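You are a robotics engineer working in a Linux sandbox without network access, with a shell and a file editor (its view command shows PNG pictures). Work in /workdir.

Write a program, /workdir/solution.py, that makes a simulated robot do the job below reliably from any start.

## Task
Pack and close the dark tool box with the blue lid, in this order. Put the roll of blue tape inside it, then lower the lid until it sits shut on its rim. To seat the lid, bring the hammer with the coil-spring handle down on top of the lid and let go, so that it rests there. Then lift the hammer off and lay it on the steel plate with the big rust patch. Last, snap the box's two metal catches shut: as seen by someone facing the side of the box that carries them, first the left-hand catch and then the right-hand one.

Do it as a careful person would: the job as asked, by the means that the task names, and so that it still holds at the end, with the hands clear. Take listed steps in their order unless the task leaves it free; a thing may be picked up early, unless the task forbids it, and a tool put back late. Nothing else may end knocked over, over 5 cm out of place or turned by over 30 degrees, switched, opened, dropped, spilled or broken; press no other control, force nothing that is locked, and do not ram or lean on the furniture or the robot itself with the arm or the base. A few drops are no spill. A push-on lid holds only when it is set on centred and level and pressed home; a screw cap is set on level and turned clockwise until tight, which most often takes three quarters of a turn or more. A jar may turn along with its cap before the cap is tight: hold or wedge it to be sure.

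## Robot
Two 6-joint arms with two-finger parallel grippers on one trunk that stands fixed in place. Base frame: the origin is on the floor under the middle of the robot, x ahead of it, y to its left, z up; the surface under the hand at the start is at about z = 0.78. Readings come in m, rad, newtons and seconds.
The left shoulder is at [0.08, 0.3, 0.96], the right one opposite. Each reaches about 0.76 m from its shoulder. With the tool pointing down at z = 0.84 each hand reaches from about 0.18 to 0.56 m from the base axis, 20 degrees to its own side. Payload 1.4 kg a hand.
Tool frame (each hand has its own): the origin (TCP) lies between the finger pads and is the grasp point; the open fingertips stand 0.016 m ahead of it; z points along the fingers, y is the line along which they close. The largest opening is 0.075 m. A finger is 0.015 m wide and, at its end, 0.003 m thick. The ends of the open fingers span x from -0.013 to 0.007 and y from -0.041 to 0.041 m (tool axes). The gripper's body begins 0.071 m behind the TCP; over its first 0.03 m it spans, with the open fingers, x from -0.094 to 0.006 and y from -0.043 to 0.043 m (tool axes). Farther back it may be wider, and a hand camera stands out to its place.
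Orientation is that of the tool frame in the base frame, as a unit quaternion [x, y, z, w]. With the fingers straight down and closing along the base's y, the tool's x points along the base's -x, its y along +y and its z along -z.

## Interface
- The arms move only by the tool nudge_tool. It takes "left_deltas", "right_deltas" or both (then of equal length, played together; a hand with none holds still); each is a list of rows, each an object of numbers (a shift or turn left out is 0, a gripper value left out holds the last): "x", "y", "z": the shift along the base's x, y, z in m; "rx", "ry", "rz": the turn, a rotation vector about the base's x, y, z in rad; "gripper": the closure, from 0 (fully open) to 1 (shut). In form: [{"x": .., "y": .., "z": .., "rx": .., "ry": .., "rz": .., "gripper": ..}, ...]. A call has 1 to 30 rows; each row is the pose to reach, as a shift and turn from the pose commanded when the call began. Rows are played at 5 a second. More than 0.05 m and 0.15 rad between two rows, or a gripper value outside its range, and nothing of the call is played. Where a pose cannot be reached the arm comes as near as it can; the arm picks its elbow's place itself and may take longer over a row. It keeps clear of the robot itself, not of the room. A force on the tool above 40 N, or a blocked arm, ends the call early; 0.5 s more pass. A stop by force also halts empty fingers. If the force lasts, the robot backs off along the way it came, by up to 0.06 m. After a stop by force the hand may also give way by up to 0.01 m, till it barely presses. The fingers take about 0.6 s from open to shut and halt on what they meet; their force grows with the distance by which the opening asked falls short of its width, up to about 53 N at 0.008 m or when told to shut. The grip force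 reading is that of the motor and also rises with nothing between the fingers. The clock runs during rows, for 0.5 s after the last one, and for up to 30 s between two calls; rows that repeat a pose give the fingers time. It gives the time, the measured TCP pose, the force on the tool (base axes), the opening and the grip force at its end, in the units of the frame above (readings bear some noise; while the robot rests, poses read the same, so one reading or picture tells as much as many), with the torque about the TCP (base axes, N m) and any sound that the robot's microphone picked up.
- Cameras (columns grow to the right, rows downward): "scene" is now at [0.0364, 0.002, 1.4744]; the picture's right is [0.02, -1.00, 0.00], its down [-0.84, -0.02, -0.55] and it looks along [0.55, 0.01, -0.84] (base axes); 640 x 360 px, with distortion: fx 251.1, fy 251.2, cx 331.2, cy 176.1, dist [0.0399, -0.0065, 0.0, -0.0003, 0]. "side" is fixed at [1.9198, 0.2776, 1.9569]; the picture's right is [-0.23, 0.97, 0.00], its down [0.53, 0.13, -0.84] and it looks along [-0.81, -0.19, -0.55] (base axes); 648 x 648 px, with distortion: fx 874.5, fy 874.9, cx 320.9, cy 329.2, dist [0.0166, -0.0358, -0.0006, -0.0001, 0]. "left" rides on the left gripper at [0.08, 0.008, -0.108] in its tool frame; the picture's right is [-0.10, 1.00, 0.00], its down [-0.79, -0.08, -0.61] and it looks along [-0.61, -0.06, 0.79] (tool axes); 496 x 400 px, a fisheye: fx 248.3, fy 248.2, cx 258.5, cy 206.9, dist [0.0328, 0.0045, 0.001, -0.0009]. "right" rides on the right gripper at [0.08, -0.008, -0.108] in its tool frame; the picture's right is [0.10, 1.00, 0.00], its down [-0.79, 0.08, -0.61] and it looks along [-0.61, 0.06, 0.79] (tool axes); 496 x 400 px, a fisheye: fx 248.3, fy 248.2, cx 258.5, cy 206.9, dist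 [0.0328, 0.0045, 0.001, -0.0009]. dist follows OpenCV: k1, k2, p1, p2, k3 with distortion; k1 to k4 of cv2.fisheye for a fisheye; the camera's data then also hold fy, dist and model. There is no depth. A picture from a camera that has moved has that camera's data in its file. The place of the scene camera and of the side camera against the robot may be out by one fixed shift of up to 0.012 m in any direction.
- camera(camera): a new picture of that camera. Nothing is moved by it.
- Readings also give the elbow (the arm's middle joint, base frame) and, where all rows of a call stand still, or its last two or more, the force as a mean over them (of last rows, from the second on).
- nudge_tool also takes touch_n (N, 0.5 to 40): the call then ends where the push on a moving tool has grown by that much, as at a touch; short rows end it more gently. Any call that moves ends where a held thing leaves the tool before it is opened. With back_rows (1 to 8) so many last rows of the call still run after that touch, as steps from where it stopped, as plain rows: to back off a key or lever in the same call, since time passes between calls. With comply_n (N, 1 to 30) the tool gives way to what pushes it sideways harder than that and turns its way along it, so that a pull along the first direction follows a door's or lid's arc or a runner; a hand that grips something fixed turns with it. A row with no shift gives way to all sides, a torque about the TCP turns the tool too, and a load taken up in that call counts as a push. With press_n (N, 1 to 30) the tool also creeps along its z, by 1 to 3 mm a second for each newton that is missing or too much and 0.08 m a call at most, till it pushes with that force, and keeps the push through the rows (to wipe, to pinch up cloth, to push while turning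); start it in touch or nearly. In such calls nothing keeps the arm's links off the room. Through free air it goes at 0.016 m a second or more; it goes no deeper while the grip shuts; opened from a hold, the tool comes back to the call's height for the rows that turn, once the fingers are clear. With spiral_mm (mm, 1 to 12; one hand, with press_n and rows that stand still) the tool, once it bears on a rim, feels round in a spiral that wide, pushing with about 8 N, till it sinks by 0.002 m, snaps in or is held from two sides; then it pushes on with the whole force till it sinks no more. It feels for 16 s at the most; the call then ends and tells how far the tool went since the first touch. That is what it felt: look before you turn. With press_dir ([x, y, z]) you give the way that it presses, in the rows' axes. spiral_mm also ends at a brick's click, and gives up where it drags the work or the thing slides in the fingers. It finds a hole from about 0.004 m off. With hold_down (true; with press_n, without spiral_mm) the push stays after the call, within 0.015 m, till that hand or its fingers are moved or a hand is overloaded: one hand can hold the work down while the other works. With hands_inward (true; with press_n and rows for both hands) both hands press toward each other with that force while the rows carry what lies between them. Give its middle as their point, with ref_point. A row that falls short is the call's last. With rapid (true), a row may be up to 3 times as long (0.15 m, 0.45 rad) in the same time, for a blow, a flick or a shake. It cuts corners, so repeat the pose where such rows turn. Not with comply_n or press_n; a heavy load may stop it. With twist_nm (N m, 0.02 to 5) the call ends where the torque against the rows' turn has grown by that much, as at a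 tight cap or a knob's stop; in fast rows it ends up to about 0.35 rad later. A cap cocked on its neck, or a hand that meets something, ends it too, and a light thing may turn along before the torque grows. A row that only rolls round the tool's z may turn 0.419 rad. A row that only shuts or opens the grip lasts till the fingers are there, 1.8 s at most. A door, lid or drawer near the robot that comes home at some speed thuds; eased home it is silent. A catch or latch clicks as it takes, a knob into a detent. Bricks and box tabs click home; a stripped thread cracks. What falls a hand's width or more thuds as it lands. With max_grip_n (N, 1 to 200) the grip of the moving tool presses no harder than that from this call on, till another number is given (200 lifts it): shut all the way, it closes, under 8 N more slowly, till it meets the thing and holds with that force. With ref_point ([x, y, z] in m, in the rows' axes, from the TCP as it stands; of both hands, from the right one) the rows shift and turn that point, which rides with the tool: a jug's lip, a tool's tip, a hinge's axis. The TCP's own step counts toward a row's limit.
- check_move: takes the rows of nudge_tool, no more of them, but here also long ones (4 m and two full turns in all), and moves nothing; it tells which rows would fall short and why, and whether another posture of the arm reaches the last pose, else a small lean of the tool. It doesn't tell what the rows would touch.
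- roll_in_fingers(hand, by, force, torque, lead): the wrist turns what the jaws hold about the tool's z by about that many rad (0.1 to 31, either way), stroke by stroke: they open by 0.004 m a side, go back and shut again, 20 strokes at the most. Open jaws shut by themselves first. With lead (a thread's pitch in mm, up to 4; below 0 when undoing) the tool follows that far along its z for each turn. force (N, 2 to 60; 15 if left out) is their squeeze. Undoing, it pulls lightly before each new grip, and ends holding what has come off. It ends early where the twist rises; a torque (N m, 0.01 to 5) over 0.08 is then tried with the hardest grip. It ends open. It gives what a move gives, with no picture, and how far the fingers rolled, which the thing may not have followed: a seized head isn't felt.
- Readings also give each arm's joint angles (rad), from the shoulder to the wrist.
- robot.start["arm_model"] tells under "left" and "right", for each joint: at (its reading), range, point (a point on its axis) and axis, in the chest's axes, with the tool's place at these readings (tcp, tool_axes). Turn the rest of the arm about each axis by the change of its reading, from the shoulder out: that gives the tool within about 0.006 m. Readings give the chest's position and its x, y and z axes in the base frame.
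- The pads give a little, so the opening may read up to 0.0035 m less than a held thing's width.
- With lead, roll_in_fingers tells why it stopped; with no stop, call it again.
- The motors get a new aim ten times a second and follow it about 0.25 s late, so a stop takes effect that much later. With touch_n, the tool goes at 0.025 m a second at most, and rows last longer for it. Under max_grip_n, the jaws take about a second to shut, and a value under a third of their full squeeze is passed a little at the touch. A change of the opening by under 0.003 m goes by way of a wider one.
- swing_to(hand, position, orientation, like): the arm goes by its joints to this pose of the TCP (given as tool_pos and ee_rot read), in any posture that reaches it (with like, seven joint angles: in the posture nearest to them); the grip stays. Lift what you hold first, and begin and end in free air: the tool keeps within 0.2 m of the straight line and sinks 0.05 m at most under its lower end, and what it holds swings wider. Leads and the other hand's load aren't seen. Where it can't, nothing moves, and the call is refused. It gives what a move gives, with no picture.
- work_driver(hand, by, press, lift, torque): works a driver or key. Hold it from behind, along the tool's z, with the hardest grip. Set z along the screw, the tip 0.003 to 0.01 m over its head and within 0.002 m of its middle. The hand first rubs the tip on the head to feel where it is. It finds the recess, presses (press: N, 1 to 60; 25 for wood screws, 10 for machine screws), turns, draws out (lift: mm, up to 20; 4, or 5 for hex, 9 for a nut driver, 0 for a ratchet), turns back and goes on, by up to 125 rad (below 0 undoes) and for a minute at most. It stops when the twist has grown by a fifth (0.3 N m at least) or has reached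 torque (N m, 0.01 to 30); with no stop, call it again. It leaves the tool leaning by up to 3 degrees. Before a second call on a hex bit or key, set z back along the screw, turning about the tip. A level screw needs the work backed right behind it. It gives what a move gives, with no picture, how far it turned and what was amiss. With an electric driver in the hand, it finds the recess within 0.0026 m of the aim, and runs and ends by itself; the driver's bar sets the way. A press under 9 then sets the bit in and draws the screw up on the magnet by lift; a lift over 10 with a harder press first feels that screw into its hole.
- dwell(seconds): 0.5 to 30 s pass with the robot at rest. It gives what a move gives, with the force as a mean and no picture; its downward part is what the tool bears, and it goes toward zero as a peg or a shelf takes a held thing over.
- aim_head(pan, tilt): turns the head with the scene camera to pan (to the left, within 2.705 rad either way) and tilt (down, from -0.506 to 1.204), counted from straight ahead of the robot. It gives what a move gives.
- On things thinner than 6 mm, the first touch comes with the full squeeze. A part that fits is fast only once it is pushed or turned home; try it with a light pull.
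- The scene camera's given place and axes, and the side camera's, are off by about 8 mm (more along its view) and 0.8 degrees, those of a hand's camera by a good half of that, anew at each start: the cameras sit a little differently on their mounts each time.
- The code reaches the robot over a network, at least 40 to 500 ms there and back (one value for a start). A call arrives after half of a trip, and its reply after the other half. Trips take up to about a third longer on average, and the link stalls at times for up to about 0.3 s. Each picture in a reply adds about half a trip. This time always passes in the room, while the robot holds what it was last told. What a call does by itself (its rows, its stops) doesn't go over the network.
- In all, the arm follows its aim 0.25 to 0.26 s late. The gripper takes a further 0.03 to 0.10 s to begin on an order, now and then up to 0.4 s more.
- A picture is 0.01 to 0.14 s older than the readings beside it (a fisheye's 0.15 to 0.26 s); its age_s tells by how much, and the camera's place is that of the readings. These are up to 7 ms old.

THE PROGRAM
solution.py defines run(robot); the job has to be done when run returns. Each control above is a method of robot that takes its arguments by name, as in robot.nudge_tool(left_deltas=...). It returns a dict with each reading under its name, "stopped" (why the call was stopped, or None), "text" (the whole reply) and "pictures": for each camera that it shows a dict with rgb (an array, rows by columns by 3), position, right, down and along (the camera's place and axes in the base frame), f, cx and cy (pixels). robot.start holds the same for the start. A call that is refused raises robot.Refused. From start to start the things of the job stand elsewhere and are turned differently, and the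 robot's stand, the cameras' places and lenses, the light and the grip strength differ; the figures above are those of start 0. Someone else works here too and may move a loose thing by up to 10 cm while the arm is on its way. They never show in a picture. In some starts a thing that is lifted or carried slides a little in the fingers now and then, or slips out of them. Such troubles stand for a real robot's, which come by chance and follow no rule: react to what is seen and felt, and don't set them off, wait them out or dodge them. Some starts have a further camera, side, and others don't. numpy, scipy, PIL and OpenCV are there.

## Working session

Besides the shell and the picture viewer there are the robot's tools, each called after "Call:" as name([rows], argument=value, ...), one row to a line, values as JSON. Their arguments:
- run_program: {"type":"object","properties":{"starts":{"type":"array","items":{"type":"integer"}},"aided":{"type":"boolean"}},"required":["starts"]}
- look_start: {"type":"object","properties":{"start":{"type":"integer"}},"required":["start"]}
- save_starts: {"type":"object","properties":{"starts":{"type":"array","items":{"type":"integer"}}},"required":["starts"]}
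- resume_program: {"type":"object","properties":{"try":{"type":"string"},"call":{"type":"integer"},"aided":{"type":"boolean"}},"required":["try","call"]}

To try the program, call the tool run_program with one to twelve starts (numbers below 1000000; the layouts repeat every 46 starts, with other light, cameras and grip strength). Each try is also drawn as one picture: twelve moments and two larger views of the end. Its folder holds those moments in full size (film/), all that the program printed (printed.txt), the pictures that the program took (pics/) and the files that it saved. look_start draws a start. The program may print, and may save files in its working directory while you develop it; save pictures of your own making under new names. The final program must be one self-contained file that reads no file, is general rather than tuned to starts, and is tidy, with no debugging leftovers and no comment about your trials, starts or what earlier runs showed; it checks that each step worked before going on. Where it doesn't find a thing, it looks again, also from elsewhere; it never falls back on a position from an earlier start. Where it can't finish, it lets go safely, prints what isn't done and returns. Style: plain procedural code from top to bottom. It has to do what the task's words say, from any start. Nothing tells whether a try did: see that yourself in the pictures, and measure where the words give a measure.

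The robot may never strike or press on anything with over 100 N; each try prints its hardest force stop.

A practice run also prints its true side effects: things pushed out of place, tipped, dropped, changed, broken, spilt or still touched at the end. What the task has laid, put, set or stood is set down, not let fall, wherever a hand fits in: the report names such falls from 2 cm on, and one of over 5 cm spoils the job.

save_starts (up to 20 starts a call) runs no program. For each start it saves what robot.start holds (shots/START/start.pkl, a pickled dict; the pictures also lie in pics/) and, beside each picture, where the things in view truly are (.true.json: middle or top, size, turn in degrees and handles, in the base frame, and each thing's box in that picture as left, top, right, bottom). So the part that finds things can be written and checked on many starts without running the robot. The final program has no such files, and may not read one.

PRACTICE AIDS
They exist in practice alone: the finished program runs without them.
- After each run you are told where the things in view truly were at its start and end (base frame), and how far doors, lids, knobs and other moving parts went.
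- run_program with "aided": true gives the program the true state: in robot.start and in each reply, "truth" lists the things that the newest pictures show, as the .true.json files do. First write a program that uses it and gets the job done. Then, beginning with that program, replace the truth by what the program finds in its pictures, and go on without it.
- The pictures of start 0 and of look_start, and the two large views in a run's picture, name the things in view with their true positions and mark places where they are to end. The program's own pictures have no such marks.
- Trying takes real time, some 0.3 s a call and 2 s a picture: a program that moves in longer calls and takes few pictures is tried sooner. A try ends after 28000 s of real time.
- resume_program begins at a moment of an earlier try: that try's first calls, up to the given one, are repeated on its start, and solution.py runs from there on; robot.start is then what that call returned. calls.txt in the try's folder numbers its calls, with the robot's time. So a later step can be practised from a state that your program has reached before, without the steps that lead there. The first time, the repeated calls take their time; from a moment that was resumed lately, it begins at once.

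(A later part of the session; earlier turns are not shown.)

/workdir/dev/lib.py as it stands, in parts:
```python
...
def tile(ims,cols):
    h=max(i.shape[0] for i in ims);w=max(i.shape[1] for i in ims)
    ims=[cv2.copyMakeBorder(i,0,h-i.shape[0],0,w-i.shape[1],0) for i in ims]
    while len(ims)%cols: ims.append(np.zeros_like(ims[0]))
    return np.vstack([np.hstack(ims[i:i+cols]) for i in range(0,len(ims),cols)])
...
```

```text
truly, at the start (base frame, m): masking tape middle [0.344, 0.015, 0.792], turned -102.0 degrees; tool box middle [0.643, -0.091, 0.841], turned 168.0 degrees; tool box lid middle [0.605, -0.261, 0.998], turned to 105.0 degrees (shut 0.0, open 105.0); chipping hammer middle [0.457, 0.253, 0.794], turned -19.0 degrees; rusty base plate middle [0.513, -0.391, 0.784], turned -152.0 degrees; left tool box catch middle [0.78, 0.011, 0.879], turned to 90.0 degrees (shut 0.0, open 90.0); right tool box catch middle [0.562, 0.06, 0.879], turned to 90.0 degrees (shut 0.0, open 90.0); fine grinding disc middle [0.498, 0.47, 0.789], turned 120.0 degrees; small bolt middle [0.414, 0.55, 0.784], turned 90.0 degrees; small bolt middle [0.374, 0.55, 0.784], turned 90.0 degrees; wire brush middle [0.65, 0.5, 0.8], turned 90.0 degrees; tube offcut middle [0.51, -0.57, 0.792], turned 110.0 degrees; fibre sanding disc middle [0.518, 0.631, 0.782], turned 120.0 degrees; fibre sanding disc middle [0.509, 0.641, 0.784], turned 160.0 degrees; tube offcut middle [0.595, -0.55, 0.792], turned -170.0 degrees; flat file middle [0.73, 0.508, 0.789], turned 90.0 degrees
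truly, at the end (base frame, m): masking tape middle [0.647, -0.093, 0.796], turned -141.0 degrees; tool box middle [0.642, -0.09, 0.841], turned 178.0 degrees; tool box lid middle [0.642, -0.089, 0.947], turned to -0.0 degrees (shut 0.0, open 105.0); chipping hammer middle [0.536, -0.393, 0.8], turned -154.0 degrees; rusty base plate middle [0.513, -0.391, 0.784], turned -152.0 degrees; left tool box catch middle [0.758, 0.02, 0.901], turned to 0.0 degrees (shut 0.0, open 90.0); right tool box catch middle [0.534, 0.027, 0.901], turned to 0.0 degrees (shut 0.0, open 90.0); socket switch middle [0.274, 0.695, 0.834], turned to 10.0 degrees (shut -10.0, open 10.0); small bolt middle [0.374, 0.55, 0.784], turned 90.0 degrees; small bolt middle [0.414, 0.55, 0.784], turned 90.0 degrees; vice jaw middle [0.198, -0.81, 0.85], slid to -0.0 (shut 0.0, open 0.08); vice screw bar middle [0.123, -0.81, 0.826], turned to -0.0 degrees (shut 0.0, open 200.0); fine grinding disc middle [0.498, 0.47, 0.789], turned 120.0 degrees; tube offcut middle [0.51, -0.57, 0.792], turned 110.0 degrees; fibre sanding disc middle [0.509, 0.641, 0.784], turned 160.0 degrees; fibre sanding disc middle [0.518, 0.631, 0.782], turned 120.0 degrees
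truly, parts that move: tool box lid turns from 0 (shut) to 105 (open) degrees: 105 at the start, -0 to 105 on the way, -0 at the end; left tool box catch turns from 0 (shut) to 90 (open) degrees: 90 at the start, -0 to 90 on the way, 0 at the end; right tool box catch turns from 0 (shut) to 90 (open) degrees: 90 at the start, -0 to 90 on the way, 0 at the end; socket switch turns from -10 (shut) to 10 (open) degrees: 10 at the start, 10 to 10 on the way, 10 at the end; vice screw bar turns from 0 (shut) to 200 (open) degrees: -0 at the start, -0 to -0 on the way, -0 at the end; spindle lock button slides from 0 (shut) to 4 (open) mm: -0 at the start, -0 to -0 on the way, -0 at the end; vice jaw slides from 0 (shut) to 80 (open) mm: -0 at the start, -0 to -0 on the way, -0 at the end; grinder switch slides from 0 (shut) to 10 (open) mm: -0 at the start, -0 to -0 on the way, -0 at the end
Done: find the tool box
Done: put the tape in the box
Done: shut the lid
Done: rest the hammer on the lid
Done: lay the hammer on the plate
Done: get at the catches
Done: snap the left catch
Done: snap the right catch
Done: draw the hands clear

start 934844: the program ran to its end; ended at 340 s after 152 calls; force stops 0; side effects: none; picture: runs/028_start934844/film.png
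truly, at the start (base frame, m): masking tape middle [0.249, 0.039, 0.792], turned -7.0 degrees; tool box middle [0.528, -0.07, 0.841], turned 180.0 degrees; tool box lid middle [0.528, -0.245, 0.998], turned to 105.0 degrees (shut 0.0, open 105.0); chipping hammer middle [0.487, 0.225, 0.794], turned -85.0 degrees; rusty base plate middle [0.528, -0.285, 0.784], turned -69.0 degrees; left tool box catch middle [0.64, 0.06, 0.879], turned to 90.0 degrees (shut 0.0, open 90.0); right tool box catch middle [0.416, 0.06, 0.879], turned to 90.0 degrees (shut 0.0, open 90.0); fine grinding disc middle [0.448, 0.47, 0.789], turned 120.0 degrees; tube offcut middle [0.46, -0.57, 0.792], turned 110.0 degrees; tube offcut middle [0.545, -0.55, 0.792], turned -170.0 degrees; small bolt middle [0.364, 0.55, 0.784], turned 90.0 degrees; tube offcut middle [0.5, -0.635, 0.792], turned 150.0 degrees; small bolt middle [0.324, 0.55, 0.784], turned 90.0 degrees; wire brush middle [0.6, 0.5, 0.8], turned 90.0 degrees; fibre sanding disc middle [0.468, 0.631, 0.782], turned 120.0 degrees; fibre sanding disc middle [0.459, 0.641, 0.784], turned 160.0 degrees
truly, at the end (base frame, m): masking tape middle [0.52, -0.079, 0.796], turned 52.0 degrees; tool box middle [0.528, -0.071, 0.841], turned -180.0 degrees; tool box lid middle [0.528, -0.069, 0.947], turned to -0.0 degrees (shut 0.0, open 105.0); chipping hammer middle [0.507, -0.274, 0.801], turned -28.0 degrees; rusty base plate middle [0.528, -0.285, 0.784], turned -69.0 degrees; left tool box catch middle [0.64, 0.044, 0.901], turned to 0.0 degrees (shut 0.0, open 90.0); right tool box catch middle [0.416, 0.043, 0.901], turned to 0.0 degrees (shut 0.0, open 90.0); socket switch middle [0.224, 0.695, 0.834], turned to 10.0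 degrees (shut -10.0, open 10.0); small bolt middle [0.324, 0.55, 0.784], turned 90.0 degrees; small bolt middle [0.364, 0.55, 0.784], turned 90.0 degrees; grinder plug middle [0.225, 0.78, 0.842], turned 90.0 degrees; fine grinding disc middle [0.448, 0.47, 0.789], turned 120.0 degrees; tube offcut middle [0.46, -0.57, 0.792], turned 110.0 degrees; vice jaw middle [0.148, -0.81, 0.85], slid to -0.0 (shut 0.0, open 0.08); fibre sanding disc middle [0.459, 0.641, 0.784], turned 160.0 degrees; fibre sanding disc middle [0.468, 0.631, 0.782], turned 120.0 degrees
truly, parts that move: tool box lid turns from 0 (shut) to 105 (open) degrees: 105 at the start, -0 to 105 on the way, -0 at the end; left tool box catch turns from 0 (shut) to 90 (open) degrees: 90 at the start, -0 to 90 on the way, 0 at the end; right tool box catch turns from 0 (shut) to 90 (open) degrees: 90 at the start, -0 to 90 on the way, 0 at the end; socket switch turns from -10 (shut) to 10 (open) degrees: 10 at the start, 10 to 10 on the way, 10 at the end; vice jaw slides from 0 (shut) to 80 (open) mm: -0 at the start, -0 to -0 on the way, -0 at the end; vice screw bar turns from 0 (shut) to 200 (open) degrees: -0 at the start, -0 to -0 on the way, -0 at the end; spindle lock button slides from 0 (shut) to 4 (open) mm: -0 at the start, -0 to -0 on the way, -0 at the end; grinder switch slides from 0 (shut) to 10 (open) mm: -0 at the start, -0 to -0 on the way, -0 at the end
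Done: find the tool box
Done: put the tape in the box
Done: shut the lid
Done: rest the hammer on the lid
Done: lay the hammer on the plate
Done: get at the catches
Done: snap the left catch
Done: snap the right catch
Done: draw the hands clear

start 171373: the program ran to its end; ended at 297 s after 147 calls; force stops 0; side effects: none; picture: runs/028_start171373/film.png
truly, at the start (base frame, m): masking tape middle [0.313, 0.165, 0.792], turned 90.0 degrees; tool box middle [0.52, -0.004, 0.841], turned -180.0 degrees; tool box lid middle [0.52, -0.179, 0.998], turned to 105.0 degrees (shut 0.0, open 105.0); chipping hammer middle [0.47, 0.292, 0.794], turned -180.0 degrees; rusty base plate middle [0.353, -0.251, 0.784], turned 44.0 degrees; left tool box catch middle [0.632, 0.126, 0.879], turned to 90.0 degrees (shut 0.0, open 90.0); right tool box catch middle [0.408, 0.126, 0.879], turned to 90.0 degrees (shut 0.0, open 90.0); fine grinding disc middle [0.498, 0.47, 0.789], turned 120.0 degrees; small bolt middle [0.414, 0.55, 0.784], turned 90.0 degrees; small bolt middle [0.374, 0.55, 0.784], turned 90.0 degrees; tube offcut middle [0.51, -0.57, 0.792], turned 110.0 degrees; tube offcut middle [0.595, -0.55, 0.792], turned -170.0 degrees; wire brush middle [0.65, 0.5, 0.8], turned 90.0 degrees; fibre sanding disc middle [0.518, 0.631, 0.782], turned 120.0 degrees; fibre sanding disc middle [0.509, 0.641, 0.784], turned 160.0 degrees; tube offcut middle [0.55, -0.635, 0.792], turned 150.0 degrees
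truly, at the end (base frame, m): masking tape middle [0.476, -0.019, 0.796], turned 15.0 degrees; tool box middle [0.521, -0.003, 0.841], turned -180.0 degrees; tool box lid middle [0.521, -0.001, 0.947], turned to -0.0 degrees (shut 0.0, open 105.0); chipping hammer middle [0.385, -0.238, 0.801], turned -148.0 degrees; rusty base plate middle [0.353, -0.251, 0.784], turned 44.0 degrees; left tool box catch middle [0.632, 0.111, 0.901], turned to 0.0 degrees (shut 0.0, open 90.0); right tool box catch middle [0.408, 0.11, 0.901], turned to 0.0 degrees (shut 0.0, open 90.0); socket switch middle [0.274, 0.695, 0.834], turned to 10.0 degrees (shut -10.0, open 10.0); small bolt middle [0.374, 0.55, 0.784], turned 90.0 degrees; small bolt middle [0.414, 0.55, 0.784], turned 90.0 degrees; vice jaw middle [0.198, -0.81, 0.85], slid to -0.0 (shut 0.0, open 0.08); vice screw bar middle [0.123, -0.81, 0.826], turned to -0.0 degrees (shut 0.0, open 200.0); fine grinding disc middle [0.498, 0.47, 0.789], turned 120.0 degrees; tube offcut middle [0.51, -0.57, 0.792], turned 110.0 degrees; fibre sanding disc middle [0.509, 0.641, 0.784], turned 160.0 degrees; fibre sanding disc middle [0.518, 0.631, 0.782], turned 120.0 degrees
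truly, parts that move: tool box lid turns from 0 (shut) to 105 (open) degrees: 105 at the start, -0 to 105 on the way, -0 at the end; left tool box catch turns from 0 (shut) to 90 (open) degrees: 90 at the start, -0 to 90 on the way, 0 at the end; right tool box catch turns from 0 (shut) to 90 (open) degrees: 90 at the start, -0 to 90 on the way, 0 at the end; socket switch turns from -10 (shut) to 10 (open) degrees: 10 at the start, 10 to 10 on the way, 10 at the end; vice jaw slides from 0 (shut) to 80 (open) mm: -0 at the start, -0 to -0 on the way, -0 at the end; vice screw bar turns from 0 (shut) to 200 (open) degrees: -0 at the start, -0 to -0 on the way, -0 at the end; spindle lock button slides from 0 (shut) to 4 (open) mm: -0 at the start, -0 to -0 on the way, -0 at the end; grinder switch slides from 0 (shut) to 10 (open) mm: -0 at the start, -0 to -0 on the way, -0 at the end
Done: find the tool box
Done: put the tape in the box
Done: shut the lid
Done: rest the hammer on the lid
Done: lay the hammer on the plate
Done: get at the catches
Done: snap the left catch
Done: snap the right catch
Done: draw the hands clear

start 878026: the program ran to its end; ended at 287 s after 151 calls; force stops 0; side effects: none; picture: runs/028_start878026/film.png
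truly, at the start (base frame, m): masking tape middle [0.278, 0.07, 0.792], turned -121.0 degrees; tool box middle [0.533, -0.156, 0.841], turned 179.0 degrees; tool box lid middle [0.529, -0.331, 0.998], turned to 105.0 degrees (shut 0.0, open 105.0); chipping hammer middle [0.53, 0.226, 0.794], turned -180.0 degrees; rusty base plate middle [0.387, -0.394, 0.784], turned 39.0 degrees; left tool box catch middle [0.648, -0.029, 0.879], turned to 90.0 degrees (shut 0.0, open 90.0); right tool box catch middle [0.424, -0.024, 0.879], turned to 90.0 degrees (shut 0.0, open 90.0); fine grinding disc middle [0.498, 0.47, 0.789], turned 120.0 degrees; small bolt middle [0.414, 0.55, 0.784], turned 90.0 degrees; small bolt middle [0.374, 0.55, 0.784], turned 90.0 degrees; wire brush middle [0.65, 0.5, 0.8], turned 90.0 degrees; fibre sanding disc middle [0.518, 0.631, 0.782], turned 120.0 degrees; fibre sanding disc middle [0.509, 0.641, 0.784], turned 160.0 degrees; tube offcut middle [0.595, -0.55, 0.792], turned -170.0 degrees; tube offcut middle [0.51, -0.57, 0.792], turned 110.0 degrees; flat file middle [0.73, 0.508, 0.789], turned 90.0 degrees
truly, at the end (base frame, m): masking tape middle [0.483, -0.14, 0.796], turned -176.0 degrees; tool box middle [0.534, -0.156, 0.841], turned 179.0 degrees; tool box lid middle [0.534, -0.154, 0.947], turned to -0.0 degrees (shut 0.0, open 105.0); chipping hammer middle [0.411, -0.384, 0.801], turned -154.0 degrees; rusty base plate middle [0.387, -0.394, 0.784], turned 39.0 degrees; left tool box catch middle [0.648, -0.044, 0.901], turned to 0.0 degrees (shut 0.0, open 90.0); right tool box catch middle [0.424, -0.04, 0.901], turned to 0.0 degrees (shut 0.0, open 90.0); socket switch middle [0.274, 0.695, 0.834], turned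 to 10.0 degrees (shut -10.0, open 10.0); small bolt middle [0.374, 0.55, 0.784], turned 90.0 degrees; small bolt middle [0.414, 0.55, 0.784], turned 90.0 degrees; grinder plug middle [0.275, 0.78, 0.842], turned 90.0 degrees; vice jaw middle [0.198, -0.81, 0.85], slid to -0.0 (shut 0.0, open 0.08); vice screw bar middle [0.123, -0.81, 0.826], turned to -0.0 degrees (shut 0.0, open 200.0); fine grinding disc middle [0.498, 0.47, 0.789], turned 120.0 degrees; tube offcut middle [0.51, -0.57, 0.792], turned 110.0 degrees; fibre sanding disc middle [0.509, 0.641, 0.784], turned 160.0 degrees
truly, parts that move: tool box lid turns from 0 (shut) to 105 (open) degrees: 105 at the start, -0 to 105 on the way, -0 at the end; left tool box catch turns from 0 (shut) to 90 (open) degrees: 90 at the start, -0 to 90 on the way, 0 at the end; right tool box catch turns from 0 (shut) to 90 (open) degrees: 90 at the start, -0 to 90 on the way, 0 at the end; socket switch turns from -10 (shut) to 10 (open) degrees: 10 at the start, 10 to 10 on the way, 10 at the end; vice jaw slides from 0 (shut) to 80 (open) mm: -0 at the start, -0 to -0 on the way, -0 at the end; vice screw bar turns from 0 (shut) to 200 (open) degrees: -0 at the start, -0 to -0 on the way, -0 at the end; spindle lock button slides from 0 (shut) to 4 (open) mm: -0 at the start, -0 to -0 on the way, -0 at the end
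Done: find the tool box
Done: put the tape in the box
Done: shut the lid
Done: rest the hammer on the lid
Done: lay the hammer on the plate
Done: get at the catches
Done: snap the left catch
Done: snap the right catch
Done: draw the hands clear

start 57673: the program ran to its end; ended at 374 s after 165 calls; force stops 0; side effects: none; picture: runs/028_start57673/film.png
truly, at the start (base frame, m): masking tape middle [0.426, 0.1, 0.792], turned -177.0 degrees; tool box middle [0.505, -0.143, 0.841], turned -165.0 degrees; tool box lid middle [0.55, -0.312, 0.998], turned to 105.0 degrees (shut 0.0, open 105.0); chipping hammer middle [0.518, 0.243, 0.794], turned 0.0 degrees; rusty base plate middle [0.54, -0.393, 0.784], turned 11.0 degrees; left tool box catch middle [0.58, 0.011, 0.879], turned to 90.0 degrees (shut 0.0, open 90.0); right tool box catch middle [0.363, -0.047, 0.879], turned to 90.0 degrees (shut 0.0, open 90.0); fine grinding disc middle [0.498, 0.47, 0.789], turned 120.0 degrees; small bolt middle [0.374, 0.55, 0.784], turned 90.0 degrees; small bolt middle [0.414, 0.55, 0.784], turned 90.0 degrees; tube offcut middle [0.51, -0.57, 0.792], turned 110.0 degrees; vice jaw middle [0.198, -0.81, 0.85], slid to -0.0 (shut 0.0, open 0.08); vice screw bar middle [0.123, -0.81, 0.826], turned to -0.0 degrees (shut 0.0, open 200.0); tube offcut middle [0.55, -0.635, 0.792], turned 150.0 degrees; tube offcut middle [0.595, -0.55, 0.792], turned -170.0 degrees; socket switch middle [0.274, 0.695, 0.834], turned to 10.0 degrees (shut -10.0, open 10.0)
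truly, at the end (base frame, m): masking tape middle [0.428, -0.171, 0.796], turned 15.0 degrees; tool box middle [0.502, -0.149, 0.841], turned -165.0 degrees; tool box lid middle [0.501, -0.147, 0.947], turned to -0.0 degrees (shut 0.0, open 105.0); chipping hammer middle [0.57, -0.397, 0.801], turned -177.0 degrees; rusty base plate middle [0.54, -0.393, 0.784], turned 11.0 degrees; left tool box catch middle [0.58, -0.009, 0.901], turned to 0.0 degrees (shut 0.0, open 90.0); right tool box catch middle [0.364, -0.069, 0.901], turned to 0.0 degrees (shut 0.0, open 90.0); socket switch middle [0.274, 0.695, 0.834], turned to 10.0 degrees (shut -10.0, open 10.0); small bolt middle [0.374, 0.55, 0.784], turned 90.0 degrees; small bolt middle [0.414, 0.55, 0.784], turned 90.0 degrees; grinder plug middle [0.275, 0.78, 0.842], turned 90.0 degrees; vice jaw middle [0.198, -0.81, 0.85], slid to -0.0 (shut 0.0, open 0.08); vice screw bar middle [0.123, -0.81, 0.826], turned to -0.0 degrees (shut 0.0, open 200.0); fine grinding disc middle [0.498, 0.47, 0.789], turned 120.0 degrees; tube offcut middle [0.51, -0.57, 0.792], turned 110.0 degrees; fibre sanding disc middle [0.509, 0.641, 0.784], turned 160.0 degrees
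truly, parts that move: tool box lid turns from 0 (shut) to 105 (open) degrees: 105 at the start, -0 to 105 on the way, -0 at the end; left tool box catch turns from 0 (shut) to 90 (open) degrees: 90 at the start, -0 to 90 on the way, 0 at the end; right tool box catch turns from 0 (shut) to 90 (open) degrees: 90 at the start, -0 to 90 on the way, 0 at the end; vice jaw slides from 0 (shut) to 80 (open) mm: -0 at the start, -0 to -0 on the way, -0 at the end; vice screw bar turns from 0 (shut) to 200 (open) degrees: -0 at the start, -0 to -0 on the way, -0 at the end; socket switch turns from -10 (shut) to 10 (open) degrees: 10 at the start, 10 to 10 on the way, 10 at the end; spindle lock button slides from 0 (shut) to 4 (open) mm: -0 at the start, -0 to -0 on the way, -0 at the end; grinder switch slides from 0 (shut) to 10 (open) mm: -0 at the start, -0 to -0 on the way, -0 at the end
Done: find the tool box
Trouble, trying to put the tape in the box: the tape isn't where it was
Done: put the tape in the box
Done: shut the lid
Done: rest the hammer on the lid
Done: lay the hammer on the plate
Done: get at the catches
Done: snap the left catch
Done: snap the right catch
Done: draw the hands clear

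start 232190: the program ran to its end; ended at 297 s after 150 calls; force stops 0; side effects: none; picture: runs/028_start232190/film.png
truly, at the start (base frame, m): masking tape middle [0.336, 0.162, 0.792], turned -14.0 degrees; tool box middle [0.552, -0.053, 0.841], turned -171.0 degrees; tool box lid middle [0.58, -0.225, 0.998], turned to 105.0 degrees (shut 0.0, open 105.0); chipping hammer middle [0.443, 0.37, 0.794], turned 1.0 degrees; rusty base plate middle [0.347, -0.299, 0.784], turned 40.0 degrees; left tool box catch middle [0.642, 0.093, 0.879], turned to 90.0 degrees (shut 0.0, open 90.0); right tool box catch middle [0.421, 0.057, 0.879], turned to 90.0 degrees (shut 0.0, open 90.0); tube offcut middle [0.51, -0.47, 0.792], turned 110.0 degrees; tube offcut middle [0.55, -0.535, 0.792], turned 150.0 degrees; tube offcut middle [0.595, -0.45, 0.792], turned -170.0 degrees; fine grinding disc middle [0.498, 0.57, 0.789], turned 120.0 degrees; offcut tin middle [0.55, -0.67, 0.835], turned 90.0 degrees; vice jaw middle [0.198, -0.71, 0.85], slid to -0.0 (shut 0.0, open 0.08); small bolt middle [0.414, 0.65, 0.784], turned 90.0 degrees; small bolt middle [0.374, 0.65, 0.784], turned 90.0 degrees; vice screw bar middle [0.123, -0.71, 0.826], turned to -0.0 degrees (shut 0.0, open 200.0)
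truly, at the end (base frame, m): masking tape middle [0.55, -0.073, 0.796], turned -79.0 degrees; tool box middle [0.553, -0.054, 0.841], turned -171.0 degrees; tool box lid middle [0.553, -0.052, 0.947], turned to -0.0 degrees (shut 0.0, open 105.0); chipping hammer middle [0.371, -0.294, 0.801], turned -150.0 degrees; rusty base plate middle [0.347, -0.299, 0.784], turned 40.0 degrees; left tool box catch middle [0.646, 0.076, 0.901], turned to 0.0 degrees (shut 0.0, open 90.0); right tool box catch middle [0.425, 0.041, 0.901], turned to 0.0 degrees (shut 0.0, open 90.0); vice jaw middle [0.198, -0.71, 0.85], slid to -0.0 (shut 0.0, open 0.08); vice screw bar middle [0.123, -0.71, 0.826], turned to -0.0 degrees (shut 0.0, open 200.0); small bolt middle [0.374, 0.65, 0.784], turned 90.0 degrees; small bolt middle [0.414, 0.65, 0.784], turned 90.0 degrees; socket switch middle [0.274, 0.795, 0.834], turned to 10.0 degrees (shut -10.0, open 10.0); fine grinding disc middle [0.498, 0.57, 0.789], turned 120.0 degrees; tube offcut middle [0.51, -0.47, 0.792], turned 110.0 degrees; tube offcut middle [0.55, -0.535, 0.792], turned 150.0 degrees; grinder plug middle [0.275, 0.88, 0.842], turned 90.0 degrees
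truly, parts that move: tool box lid turns from 0 (shut) to 105 (open) degrees: 105 at the start, -0 to 105 on the way, -0 at the end; left tool box catch turns from 0 (shut) to 90 (open) degrees: 90 at the start, -0 to 90 on the way, 0 at the end; right tool box catch turns from 0 (shut) to 90 (open) degrees: 90 at the start, -0 to 90 on the way, 0 at the end; vice jaw slides from 0 (shut) to 80 (open) mm: -0 at the start, -0 to -0 on the way, -0 at the end; vice screw bar turns from 0 (shut) to 200 (open) degrees: -0 at the start, -0 to -0 on the way, -0 at the end; socket switch turns from -10 (shut) to 10 (open) degrees: 10 at the start, 10 to 10 on the way, 10 at the end
Done: find the tool box
Done: put the tape in the box
Done: shut the lid
Done: rest the hammer on the lid
Done: lay the hammer on the plate
Done: get at the catches
Done: snap the left catch
Done: snap the right catch
Done: draw the hands clear
```

```bash
cd /workdir; cat dev/t_end.py | head -30; ls runs/028_start42518/film runs/028_start42518/pics/*.png | tail -32 | tr '\n' ' '; python3 - <<'EOF'
import sys; sys.path.insert(0,'dev')
from lib import *
ims=[]
for s in (42518,172077,934844):
    d='runs/028_start%d/'%s
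    f=sorted(glob.glob(d+'pics/*_scene.png'))[-1];im=cv2.imread(f)
    ims.append(cv2.resize(im[90:290,330:600],None,fx=2.4,fy=2.4,interpolation=cv2.INTER_CUBIC))
    ims.append(cv2.imread(sorted(glob.glob(d+'pics/*_right.png'))[-1]))
ims=[np.clip(255*(im/255.)**0.7,0,255).astype(np.uint8) for im in ims]
cv2.imwrite('dev/m0.png',tile(ims[0::2]+ims[1::2],3))
EOF
```

```text
"t_end.py rundirs: true displacement of the box, place of hammer on plate, tape in box, at the end"
import sys; sys.path.insert(0,'/workdir/dev')
from viz2 import *
for path in sys.argv[1:]:
    log=pickle.load(open(path+'/log.pkl','rb'));T={};b0=None;last=None;ev=[]
    for i,(n,k,r) in enumerate(log):
        for t in r.get('truth',[]): T[t['name']]=t
        b=true_of(T,'box')
        if b0 is None: b0=last=b
        if length(b[:2]-last[:2])>0.003: ev.append('#%d:%.0f'%(i,1000*length(b[:2]-b0[:2])));last=b
    h=true_of(T,'hammer');p=true_of(T,'plate')
    print(path.split('start')[1],'box %.0f mm %.0f deg'%(1000*length(b[:2]-b0[:2]),np.degrees(b[3]-b0[3])),'balance on plate',np.round(1000*to_own(p,to_base(h,BALANCE_AT*X))[:2]),'lid',T['tool box lid']['now'],*ev[:12])
runs/028_start42518/pics/076_left.png runs/028_start42518/pics/089_left.png runs/028_start42518/pics/099_scene.png runs/028_start42518/pics/100_scene.png runs/028_start42518/pics/101_scene.png runs/028_start42518/pics/102_scene.png runs/028_start42518/pics/103_scene.png runs/028_start42518/pics/106_right.png runs/028_start42518/pics/109_right.png runs/028_start42518/pics/120_right.png runs/028_start42518/pics/132_scene.png runs/028_start42518/pics/133_scene.png runs/028_start42518/pics/134_scene.png runs/028_start42518/pics/135_scene.png runs/028_start42518/pics/136_scene.png runs/028_start42518/pics/140_left.png runs/028_start42518/pics/158_scene.png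 runs/028_start42518/pics/161_left.png  runs/028_start42518/film: 00_0s.png 01_16s.png 02_39s.png 03_68s.png 04_88s.png 05_106s.png 06_142s.png 07_165s.png 08_194s.png 09_217s.png 10_256s.png 11_306s.png 
```

View /workdir/dev/m0.png

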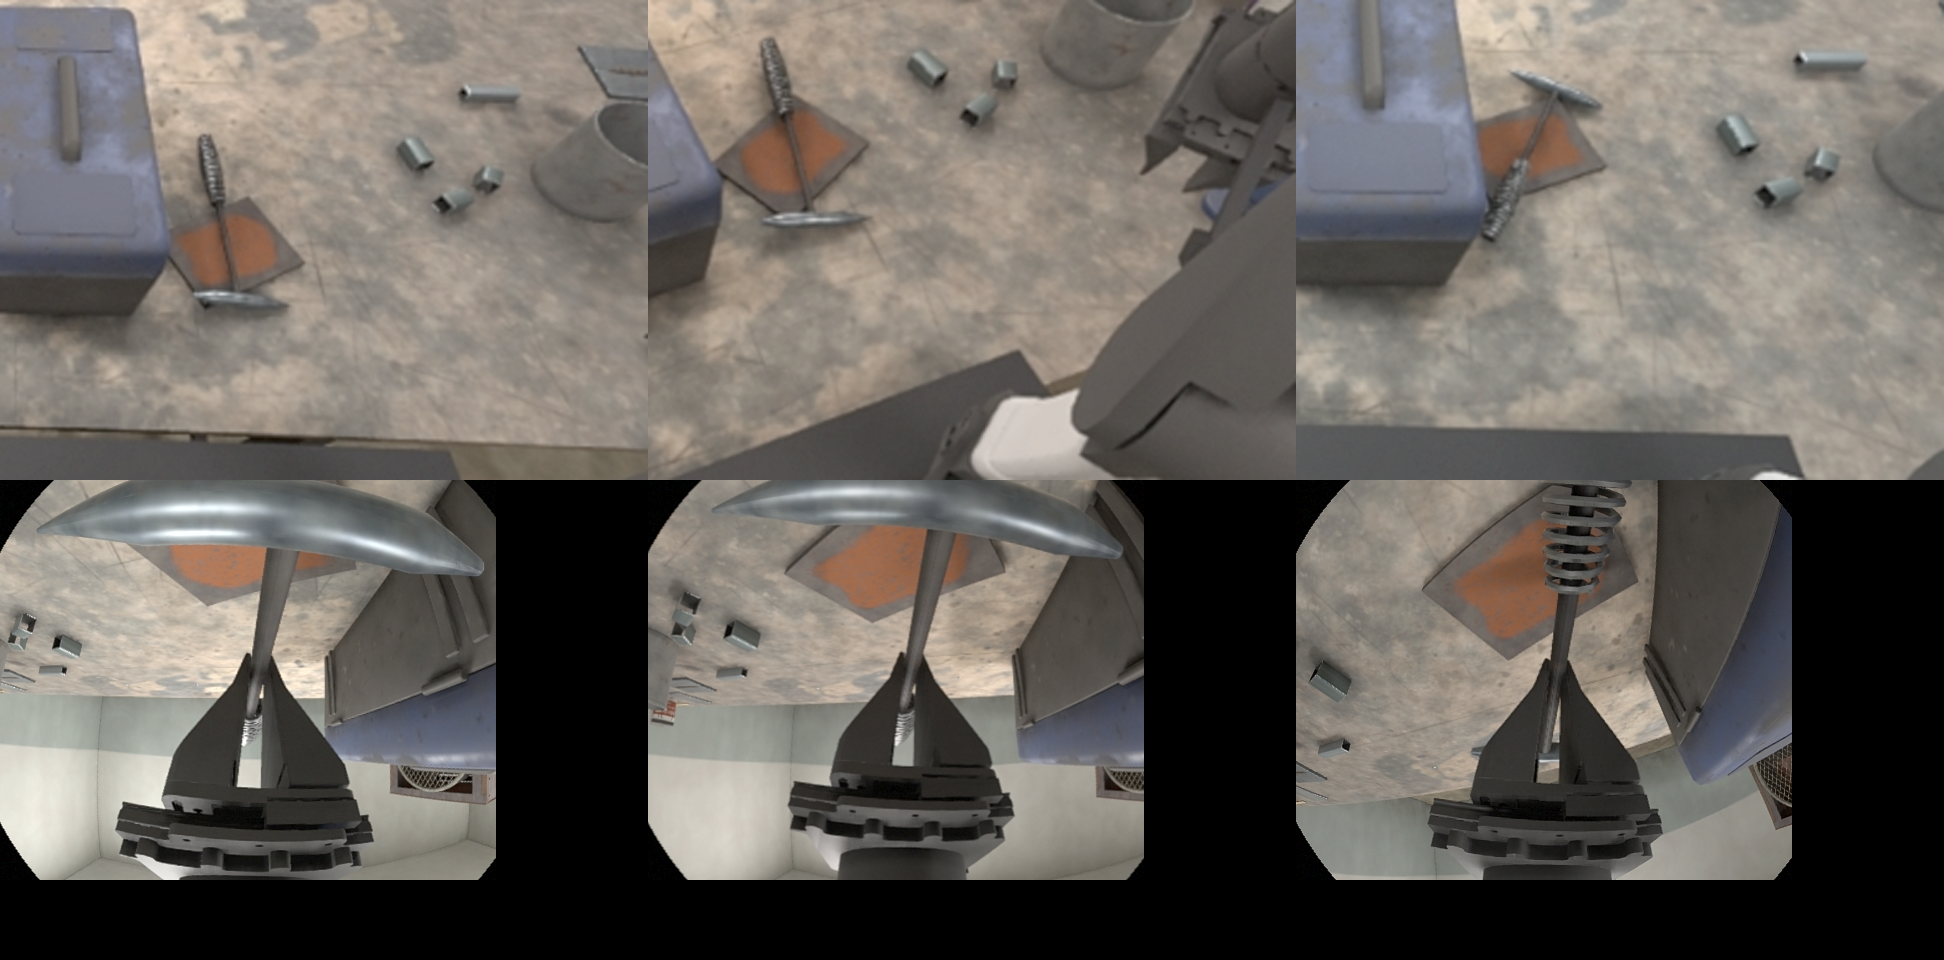

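```bash
cd /workdir; ls; ls dev dev/src; wc -l dev/src/*; cmp solution.py /tmp/final_c.py && echo same
```

```text
__pycache__
dev
pics
runs
shots
solution.py
start0
dev:
build.sh
cheat.py
devwrap.py
ed.py
exp1.py
exp2.py
exp3.py
exp_common.py
lib.py
m0.png
m1.png
mkresume.py
mont.py
moves.py
par.sh
pick.py
showlog.py
src
summ.py
t_all.py
t_arm.py
t_ask.py
t_box.py
t_boxway.py
t_c.py
t_c2.py
t_c3.py
t_cal.py
t_carry.py
t_catch.py
t_clear.py
t_cmd.py
t_cue.py
t_cv.py
t_end.py
t_false.py
t_fh.py
t_fh0.py
t_fh2.py
t_fh3.py
t_fh4.py
t_fh5.py
t_fh6.py
t_find.py
t_fing.py
t_fing2.py
t_fing3.py
t_fing4.py
t_fing5.py
t_flap.py
t_front.py
t_geo.py
t_h.py
t_ham.py
t_head.py
t_held.py
t_hid.py
t_jump.py
t_lid.py
t_moved.py
t_moves.py
t_num.py
t_opt.py
t_p.py
t_p2.py
t_past.py
t_q.py
t_rect.py
t_rep.py
t_s.py
t_sights.py
t_slide.py
t_slide2.py
t_sp.py
t_spare.py
t_strokes.py
t_t.py
t_turn.py
t_turn2.py
t_v.py
t_why.py
viz.py
viz2.py
x_drop.py
x_views.py

dev/src:
10_head.py
20_arm.py
30_pictures.py
35_things.py
50_motion.py
60_plans.py
70_finding.py
80_steps.py
  149 dev/src/10_head.py
  102 dev/src/20_arm.py
  176 dev/src/30_pictures.py
  261 dev/src/35_things.py
  199 dev/src/50_motion.py
  262 dev/src/60_plans.py
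  129 dev/src/70_finding.py
  281 dev/src/80_steps.py
 1559 total
same
```

```bash
cd /workdir; cat dev/src/10_head.py dev/src/20_arm.py
```

```text
"""Pack the tool box, shut its lid, seat the lid with the hammer, lay the hammer on the rusty plate, snap the catches.

A thing's pose is (x, y, z, yaw) in the base frame, z being the height of what it stands on. The box's own x runs along
its length, away from the robot, and its y points to the side with the catches. All that is known of the room is kept
in one dict, `w`.
"""
import itertools
from collections import namedtuple
from contextlib import suppress
from functools import partial

import cv2
import numpy as np
from scipy.spatial import ConvexHull
from scipy.spatial.transform import Rotation

# The things of the job, in m and rad.
BENCH = 0.78
CLUTTER_TOP = BENCH + 0.05
BOX_HALF = np.array([0.199, 0.102])
BOX_HEIGHT = 0.123
BOX_FLOOR = 0.004
HINGE = np.array([0.0, -0.106, 0.124])
LID_OPEN, LID_AJAR = np.radians([105, 84])
LID_HEIGHT, LID_BEVEL = 0.054, 0.006
BAR = np.array([0.0, 0.106, 0.069])               # middle of the lid's carrying bar, from the hinge
BAR_HALF = np.array([0.07, 0.011])
LIP, LIP_HALF = np.array([0.0, 0.213, 0.008]), np.array([0.035, 0.006, 0.004])      # on the lid's front, from the hinge
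CATCH_PIVOTS = {"left": np.array([0.112, 0.111, 0.102]), "right": np.array([-0.112, 0.111, 0.102])}
OPEN_CATCH, OPEN_CATCH_HALF = np.array([0.0, 0.021, -0.001]), np.array([0.02, 0.027, 0.006])        # from its pivot
TAPE_OUTER, TAPE_CORE, TAPE_INNER, TAPE_HEIGHT = 0.056, 0.041, 0.038, 0.025
HEAD_AT, HEAD_HALF, HEAD_RADIUS = 0.133, 0.066, 0.009    # along the hammer from its middle, towards the head
COIL_FROM, COIL_TO, COIL_RADIUS = -0.142, -0.008, 0.0145
SHAFT_RADIUS, SHAFT_HEIGHT, HAMMER_SLOPE = 0.0042, 0.012, 0.03
BALANCE_AT = 0.036
PLATE_HALF, PLATE_HEIGHT = np.array([0.08, 0.06]), 0.008

# The robot.
HANDS = ("left", "right")
ARM_ROOT = {"left": np.array([0.06, 0.3, 0.96]), "right": np.array([0.06, -0.3, 0.96])}
STAND, STAND_HALF = np.array([0.04, 0, 0.85]), np.array([0.12, 0.42, 0.042])
ROOT_OFFSET, UPPER_ARM, FOREARM, FOREARM_KINK, WRIST_LINK, PALM, CRANK = 0.02, 0.264, 0.2523, 0.24, 0.074, 0.1663, 0.044
JOINT_LOW = np.array([-2.5, -1.53, 0.0, -1.536, -1.53, -2.06])
JOINT_HIGH = np.array([2.5, 2.05, 3.05, 1.536, 1.53, 2.06])
PARKED = {"left": np.array([0.95, -0.25, 1.9, 1.05, 0, 0]), "right": np.array([-0.95, -0.25, 1.9, 1.05, 0, 0])}
FULL_OPENING, SHUT_EMPTY = 0.075, 0.003
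HAND_BIAS = 0.006                                 # how much farther across the bench a hand reads than it is
FINGERTIP = 0.016
CAMERA = np.array([0.087, 0, -0.117])
HOLD_LOW, HOLD_HIGH = [-1, -0.3, -0.6, 0.005], [1, 0.85, 0.6, 0.07]
STANDOFF = 0.06
OPENING = {"tape": 0.05, "hammer": 0.04}          # of the fingers on their way to a thing
THICKNESS = {"tape": 0.018, "hammer": 0.009}      # as the fingers read it
CATCH_STROKE = np.array([[0, 28, -30], [0, 28, 6], [0, 23, 18], [0, 13, 26], [0, 0, 30]]) / 1000     # from its pivot
TURNING_SPOTS = {"left": np.array([-0.17, 0.104, 0.06]), "right": np.array([0.16, -0.104, 0.075])}      # on the box
FINGER_CORNERS = [(0.005, 0.001, 0.016), (-0.01, 0.001, 0.016), (0.005, 0.0, -0.07), (0.005, 0.026, -0.066),
                  (-0.09, 0.0, -0.066), (-0.09, 0.024, -0.066)]
FINGER_OUTLINE = np.array([[-39, 0, -33], [-5, 0, 16], [5, 1, 16], [5, 3, 16], [5, 6.5, -6], [5, 25, -52]]) / 1000

ATTEMPTS = 9                                      # at each step of the job
X, Y, Z = np.eye(3)
DOWN = np.diag([-1.0, 1.0, -1.0])                 # the tool with its fingers down and its camera towards -x
RANDOM = np.random.default_rng(0)

# How a hand takes a thing to a place: its hold on the thing where it lies, and where it is set down.
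Plan = namedtuple("Plan", "cost hand hold place final_hold")


class Unfinished(Exception):
    """A step can't be done."""


# ---------------------------------------------------------------- geometry

def turn(axis, angle):
    """Rotation matrices about one axis of the frame (0, 1 or 2), for any shape of angle."""
    angle = np.asarray(angle, float)
    i, j = (axis + 1) % 3, (axis + 2) % 3
    rot = np.zeros(angle.shape + (3, 3))
    rot[..., axis, axis] = 1
    rot[..., i, i] = rot[..., j, j] = np.cos(angle)
    rot[..., j, i] = np.sin(angle)
    rot[..., i, j] = -np.sin(angle)
    return rot


def apply(rot, vector):
    return np.einsum("...ij,...j->...i", rot, vector)


def to_base(pose, point):
    """A point of a thing's own frame, in the base frame."""
    return pose[..., :3] + apply(turn(2, pose[..., 3]), point)


def within(pose, place):
    """A pose given in a thing's own frame, in the base frame."""
    return np.concatenate([to_base(pose, place[..., :3]), pose[3] + place[..., 3:]], -1)


def to_own(pose, point):
    return apply(turn(2, -pose[..., 3]), point - pose[..., :3])


def on_lid(angle, point):
    """A point of the lid (counted from the hinge), in the box's frame."""
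    return HINGE + apply(turn(0, angle), point)


def length(vector):
    return np.sqrt(np.einsum("...i,...i->...", vector, vector))


def unit(vector):
    return vector / (length(vector)[..., None] + 1e-12)


def excess(value):
    return np.maximum(value, 0)


def stack(*parts):
    return np.stack(np.broadcast_arrays(*parts), -1).astype(float)


def ring(radius, height, count=24):
    angle = np.linspace(0, 2 * np.pi, count, endpoint=False)
    return stack(radius * np.cos(angle), radius * np.sin(angle), height)


def minimise(cost, low, high, size=60, rounds=40, first=600, guess=None):
    """Differential evolution within bounds; cost rates rows of parameters. Gives the best row and its cost."""
    low, high = np.asarray(low, float), np.asarray(high, float)
    rows = RANDOM.uniform(low, high, (first, len(low)))
    if guess is not None:
        rows[0] = np.clip(guess, low, high)
    costs = np.concatenate([cost(rows[i:i + 300]) for i in range(0, first, 300)])
    keep = np.argsort(costs)[:size]
    rows, costs = rows[keep], costs[keep]
    for _ in range(rounds):
        leaders = np.argsort(costs)[RANDOM.integers(0, max(size // 6, 2), size)]
        step = RANDOM.uniform(0.35, 0.85, (size, 1))
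        trial = rows + step * (rows[leaders] - rows + rows[RANDOM.permutation(size)] - rows[RANDOM.permutation(size)])
        trial = np.clip(np.where(RANDOM.random(rows.shape) < 0.9, trial, rows), low, high)
        new = cost(trial)
        better = new < costs
        rows[better], costs[better] = trial[better], new[better]
    return rows[costs.argmin()], costs.min()


# ---------------------------------------------------------------- the arms

def arm_frames(hand, q):
    """Places of the joints and pose of the tool for joint angles q, which are counted alike for both arms."""
    out = stack(np.cos(q[..., 0]), np.sin(q[..., 0]), 0)
    side = stack(-np.sin(q[..., 0]), np.cos(q[..., 0]), 0)

    def heading(angle):
        return np.sin(angle)[..., None] * out + np.cos(angle)[..., None] * Z

    pitch = np.cumsum(q[..., 1:4], -1)
    shoulder = ARM_ROOT[hand] + ROOT_OFFSET * out
    elbow = shoulder + UPPER_ARM * heading(pitch[..., 0])
    knuckle = elbow + FOREARM * heading(pitch[..., 1] - FOREARM_KINK)
    wrist = knuckle + WRIST_LINK * heading(pitch[..., 2])
    outer = heading(pitch[..., 2] - np.pi / 2)
    along = np.cos(q[..., 4:5]) * heading(pitch[..., 2]) + np.sin(q[..., 4:5]) * side
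    rot = np.stack([-outer, np.cross(outer, along), along], -1) @ turn(2, q[..., 5])
    tcp = wrist + apply(rot, np.array([CRANK, 0, PALM]))
    return {"shoulder": shoulder, "elbow": elbow, "crest": elbow + 0.06 * heading(pitch[..., 1] - np.pi / 2),
            "knuckle": knuckle, "wrist": wrist, "motor": wrist + 0.065 * outer, "tcp": tcp, "rot": rot}


def joint_angles(hand, tcp, rot):
    """Joint angles for poses of the tool, and the reach that the arm has to spare there (below 0: too far)."""
    wrist = tcp - apply(rot, np.array([CRANK, 0, PALM])) - ARM_ROOT[hand]
    swing = np.arctan2(wrist[..., 1], wrist[..., 0])
    local = turn(2, -swing) @ rot
    yaw = np.arcsin(np.clip(local[..., 1, 2], -1, 1))
    pitch = np.arctan2(local[..., 0, 2], local[..., 2, 2]) % (2 * np.pi)
    inner = stack(np.cos(pitch), 0, -np.sin(pitch))
    roll = np.arctan2(-np.sum(local[..., 1] * inner, -1), np.sum(local[..., 0] * inner, -1))
    out = np.hypot(wrist[..., 0], wrist[..., 1]) - ROOT_OFFSET - WRIST_LINK * np.sin(pitch)
    up = wrist[..., 2] - WRIST_LINK * np.cos(pitch)
    span = np.hypot(out, up)
    bend = np.arccos(np.clip((span ** 2 - UPPER_ARM ** 2 - FOREARM ** 2) / (2 * UPPER_ARM * FOREARM), -1, 1))
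    lift = np.arctan2(out, up) - np.arctan2(FOREARM * np.sin(bend), UPPER_ARM + FOREARM * np.cos(bend))
    elbow = bend + FOREARM_KINK
    return stack(swing, lift, elbow, pitch - lift - elbow, yaw, roll), UPPER_ARM + FOREARM - span


def finger_balls(opening):
    """The two fingers as balls (x, y, z, radius) in the tool's frame."""
    one = np.array([[-0.003, 0.001, 0.009, 0.007], [-0.008, 0.002, -0.007, 0.010], [-0.004, 0.006, -0.03, 0.011],
                    [-0.028, 0.003, -0.028, 0.009], [-0.005, 0.011, -0.058, 0.013], [-0.033, 0.011, -0.056, 0.013],
                    [-0.058, 0.010, -0.058, 0.012], [-0.086, 0.011, -0.067, 0.012]]) + [0, opening / 2, 0, 0]
    return np.vstack([one, one * [1, -1, 1, 1]])


def tool_balls(opening):
    """Fingers, the gripper's body, and the camera on its stalk."""
    plate = [[x, y, -0.086, 0.017] for x in (-0.008, -0.044, -0.08) for y in (-0.029, 0.029)]
    barrel = [[-CRANK, 0, -0.115, 0.031], [-CRANK, 0, -0.148, 0.031], [-0.086, 0, -0.112, 0.02]]
    camera = [[0.087, 0, -0.117, 0.022], [0.05, 0, -0.12, 0.012], [0.015, 0, -0.12, 0.012]]
    return np.vstack([finger_balls(opening), plate, barrel, camera])


def arm_balls(hand, q, balls):
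    """Centres and radii of the whole arm as balls: first those that ride with the tool, then the links."""
    f = arm_frames(hand, q)
    tool = f["tcp"][..., None, :] + balls[:, :3] @ np.swapaxes(f["rot"], -1, -2)
    links = [f["wrist"], f["motor"], f["knuckle"], f["elbow"], f["crest"]]
    links += [f["crest"] + k * (f["knuckle"] - f["crest"]) for k in (0.2, 0.4, 0.6, 0.8)]
    links += [f["shoulder"] + k * (f["elbow"] - f["shoulder"]) for k in (0.4, 0.6, 0.8)]
    radii = np.r_[balls[:, 3], 0.038, 0.046, 0.042, 0.046, [0.04] * 8]
    return np.concatenate([tool, np.stack(links, -2)], -2), radii


def hammer_line():
    """Five points each along the hammer's coil, shaft and head."""
    return np.r_[stack(np.linspace(COIL_FROM, COIL_TO - 0.02, 5), 0, SHAFT_HEIGHT),
                 stack(np.linspace(COIL_TO - 0.01, HEAD_AT, 5), 0, SHAFT_HEIGHT),
                 stack(HEAD_AT, np.linspace(-HEAD_HALF, HEAD_HALF, 5), HEAD_RADIUS)]


def load_balls(w, hand):
    """What a hand holds, as groups of balls in its tool's frame."""
    if w["held"] is None or w["held"][0] != hand:
        return []
    _, name, (point, rot) = w["held"]
    if name == "tape":
        groups = [(ring(0.045, TAPE_HEIGHT / 2, 10), 0.02)]
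    else:
        groups = zip(np.split(hammer_line(), [5, 10]), (COIL_RADIUS + 0.003, SHAFT_RADIUS + 0.003, HEAD_RADIUS + 0.005))
    return [np.c_[(own - point) @ rot, np.full(len(own), radius)] for own, radius in groups]


def tool_pose(w, hand):
    reading = w["reading"]
    return np.array(reading[hand + "_tool_pos"]), Rotation.from_quat(reading[hand + "_ee_rot"]).as_matrix()


def joints_now(w, hand):
    swing, lift, _, elbow, pitch, yaw, roll = w["reading"][hand + "_joint angles"]
    mirror = -1 if hand == "left" else 1
    return np.array([mirror * swing, lift, elbow, pitch, mirror * (np.pi / 2 - yaw), mirror * roll])


def opening_now(w, hand):
    return w["reading"][hand + "_width"]
```

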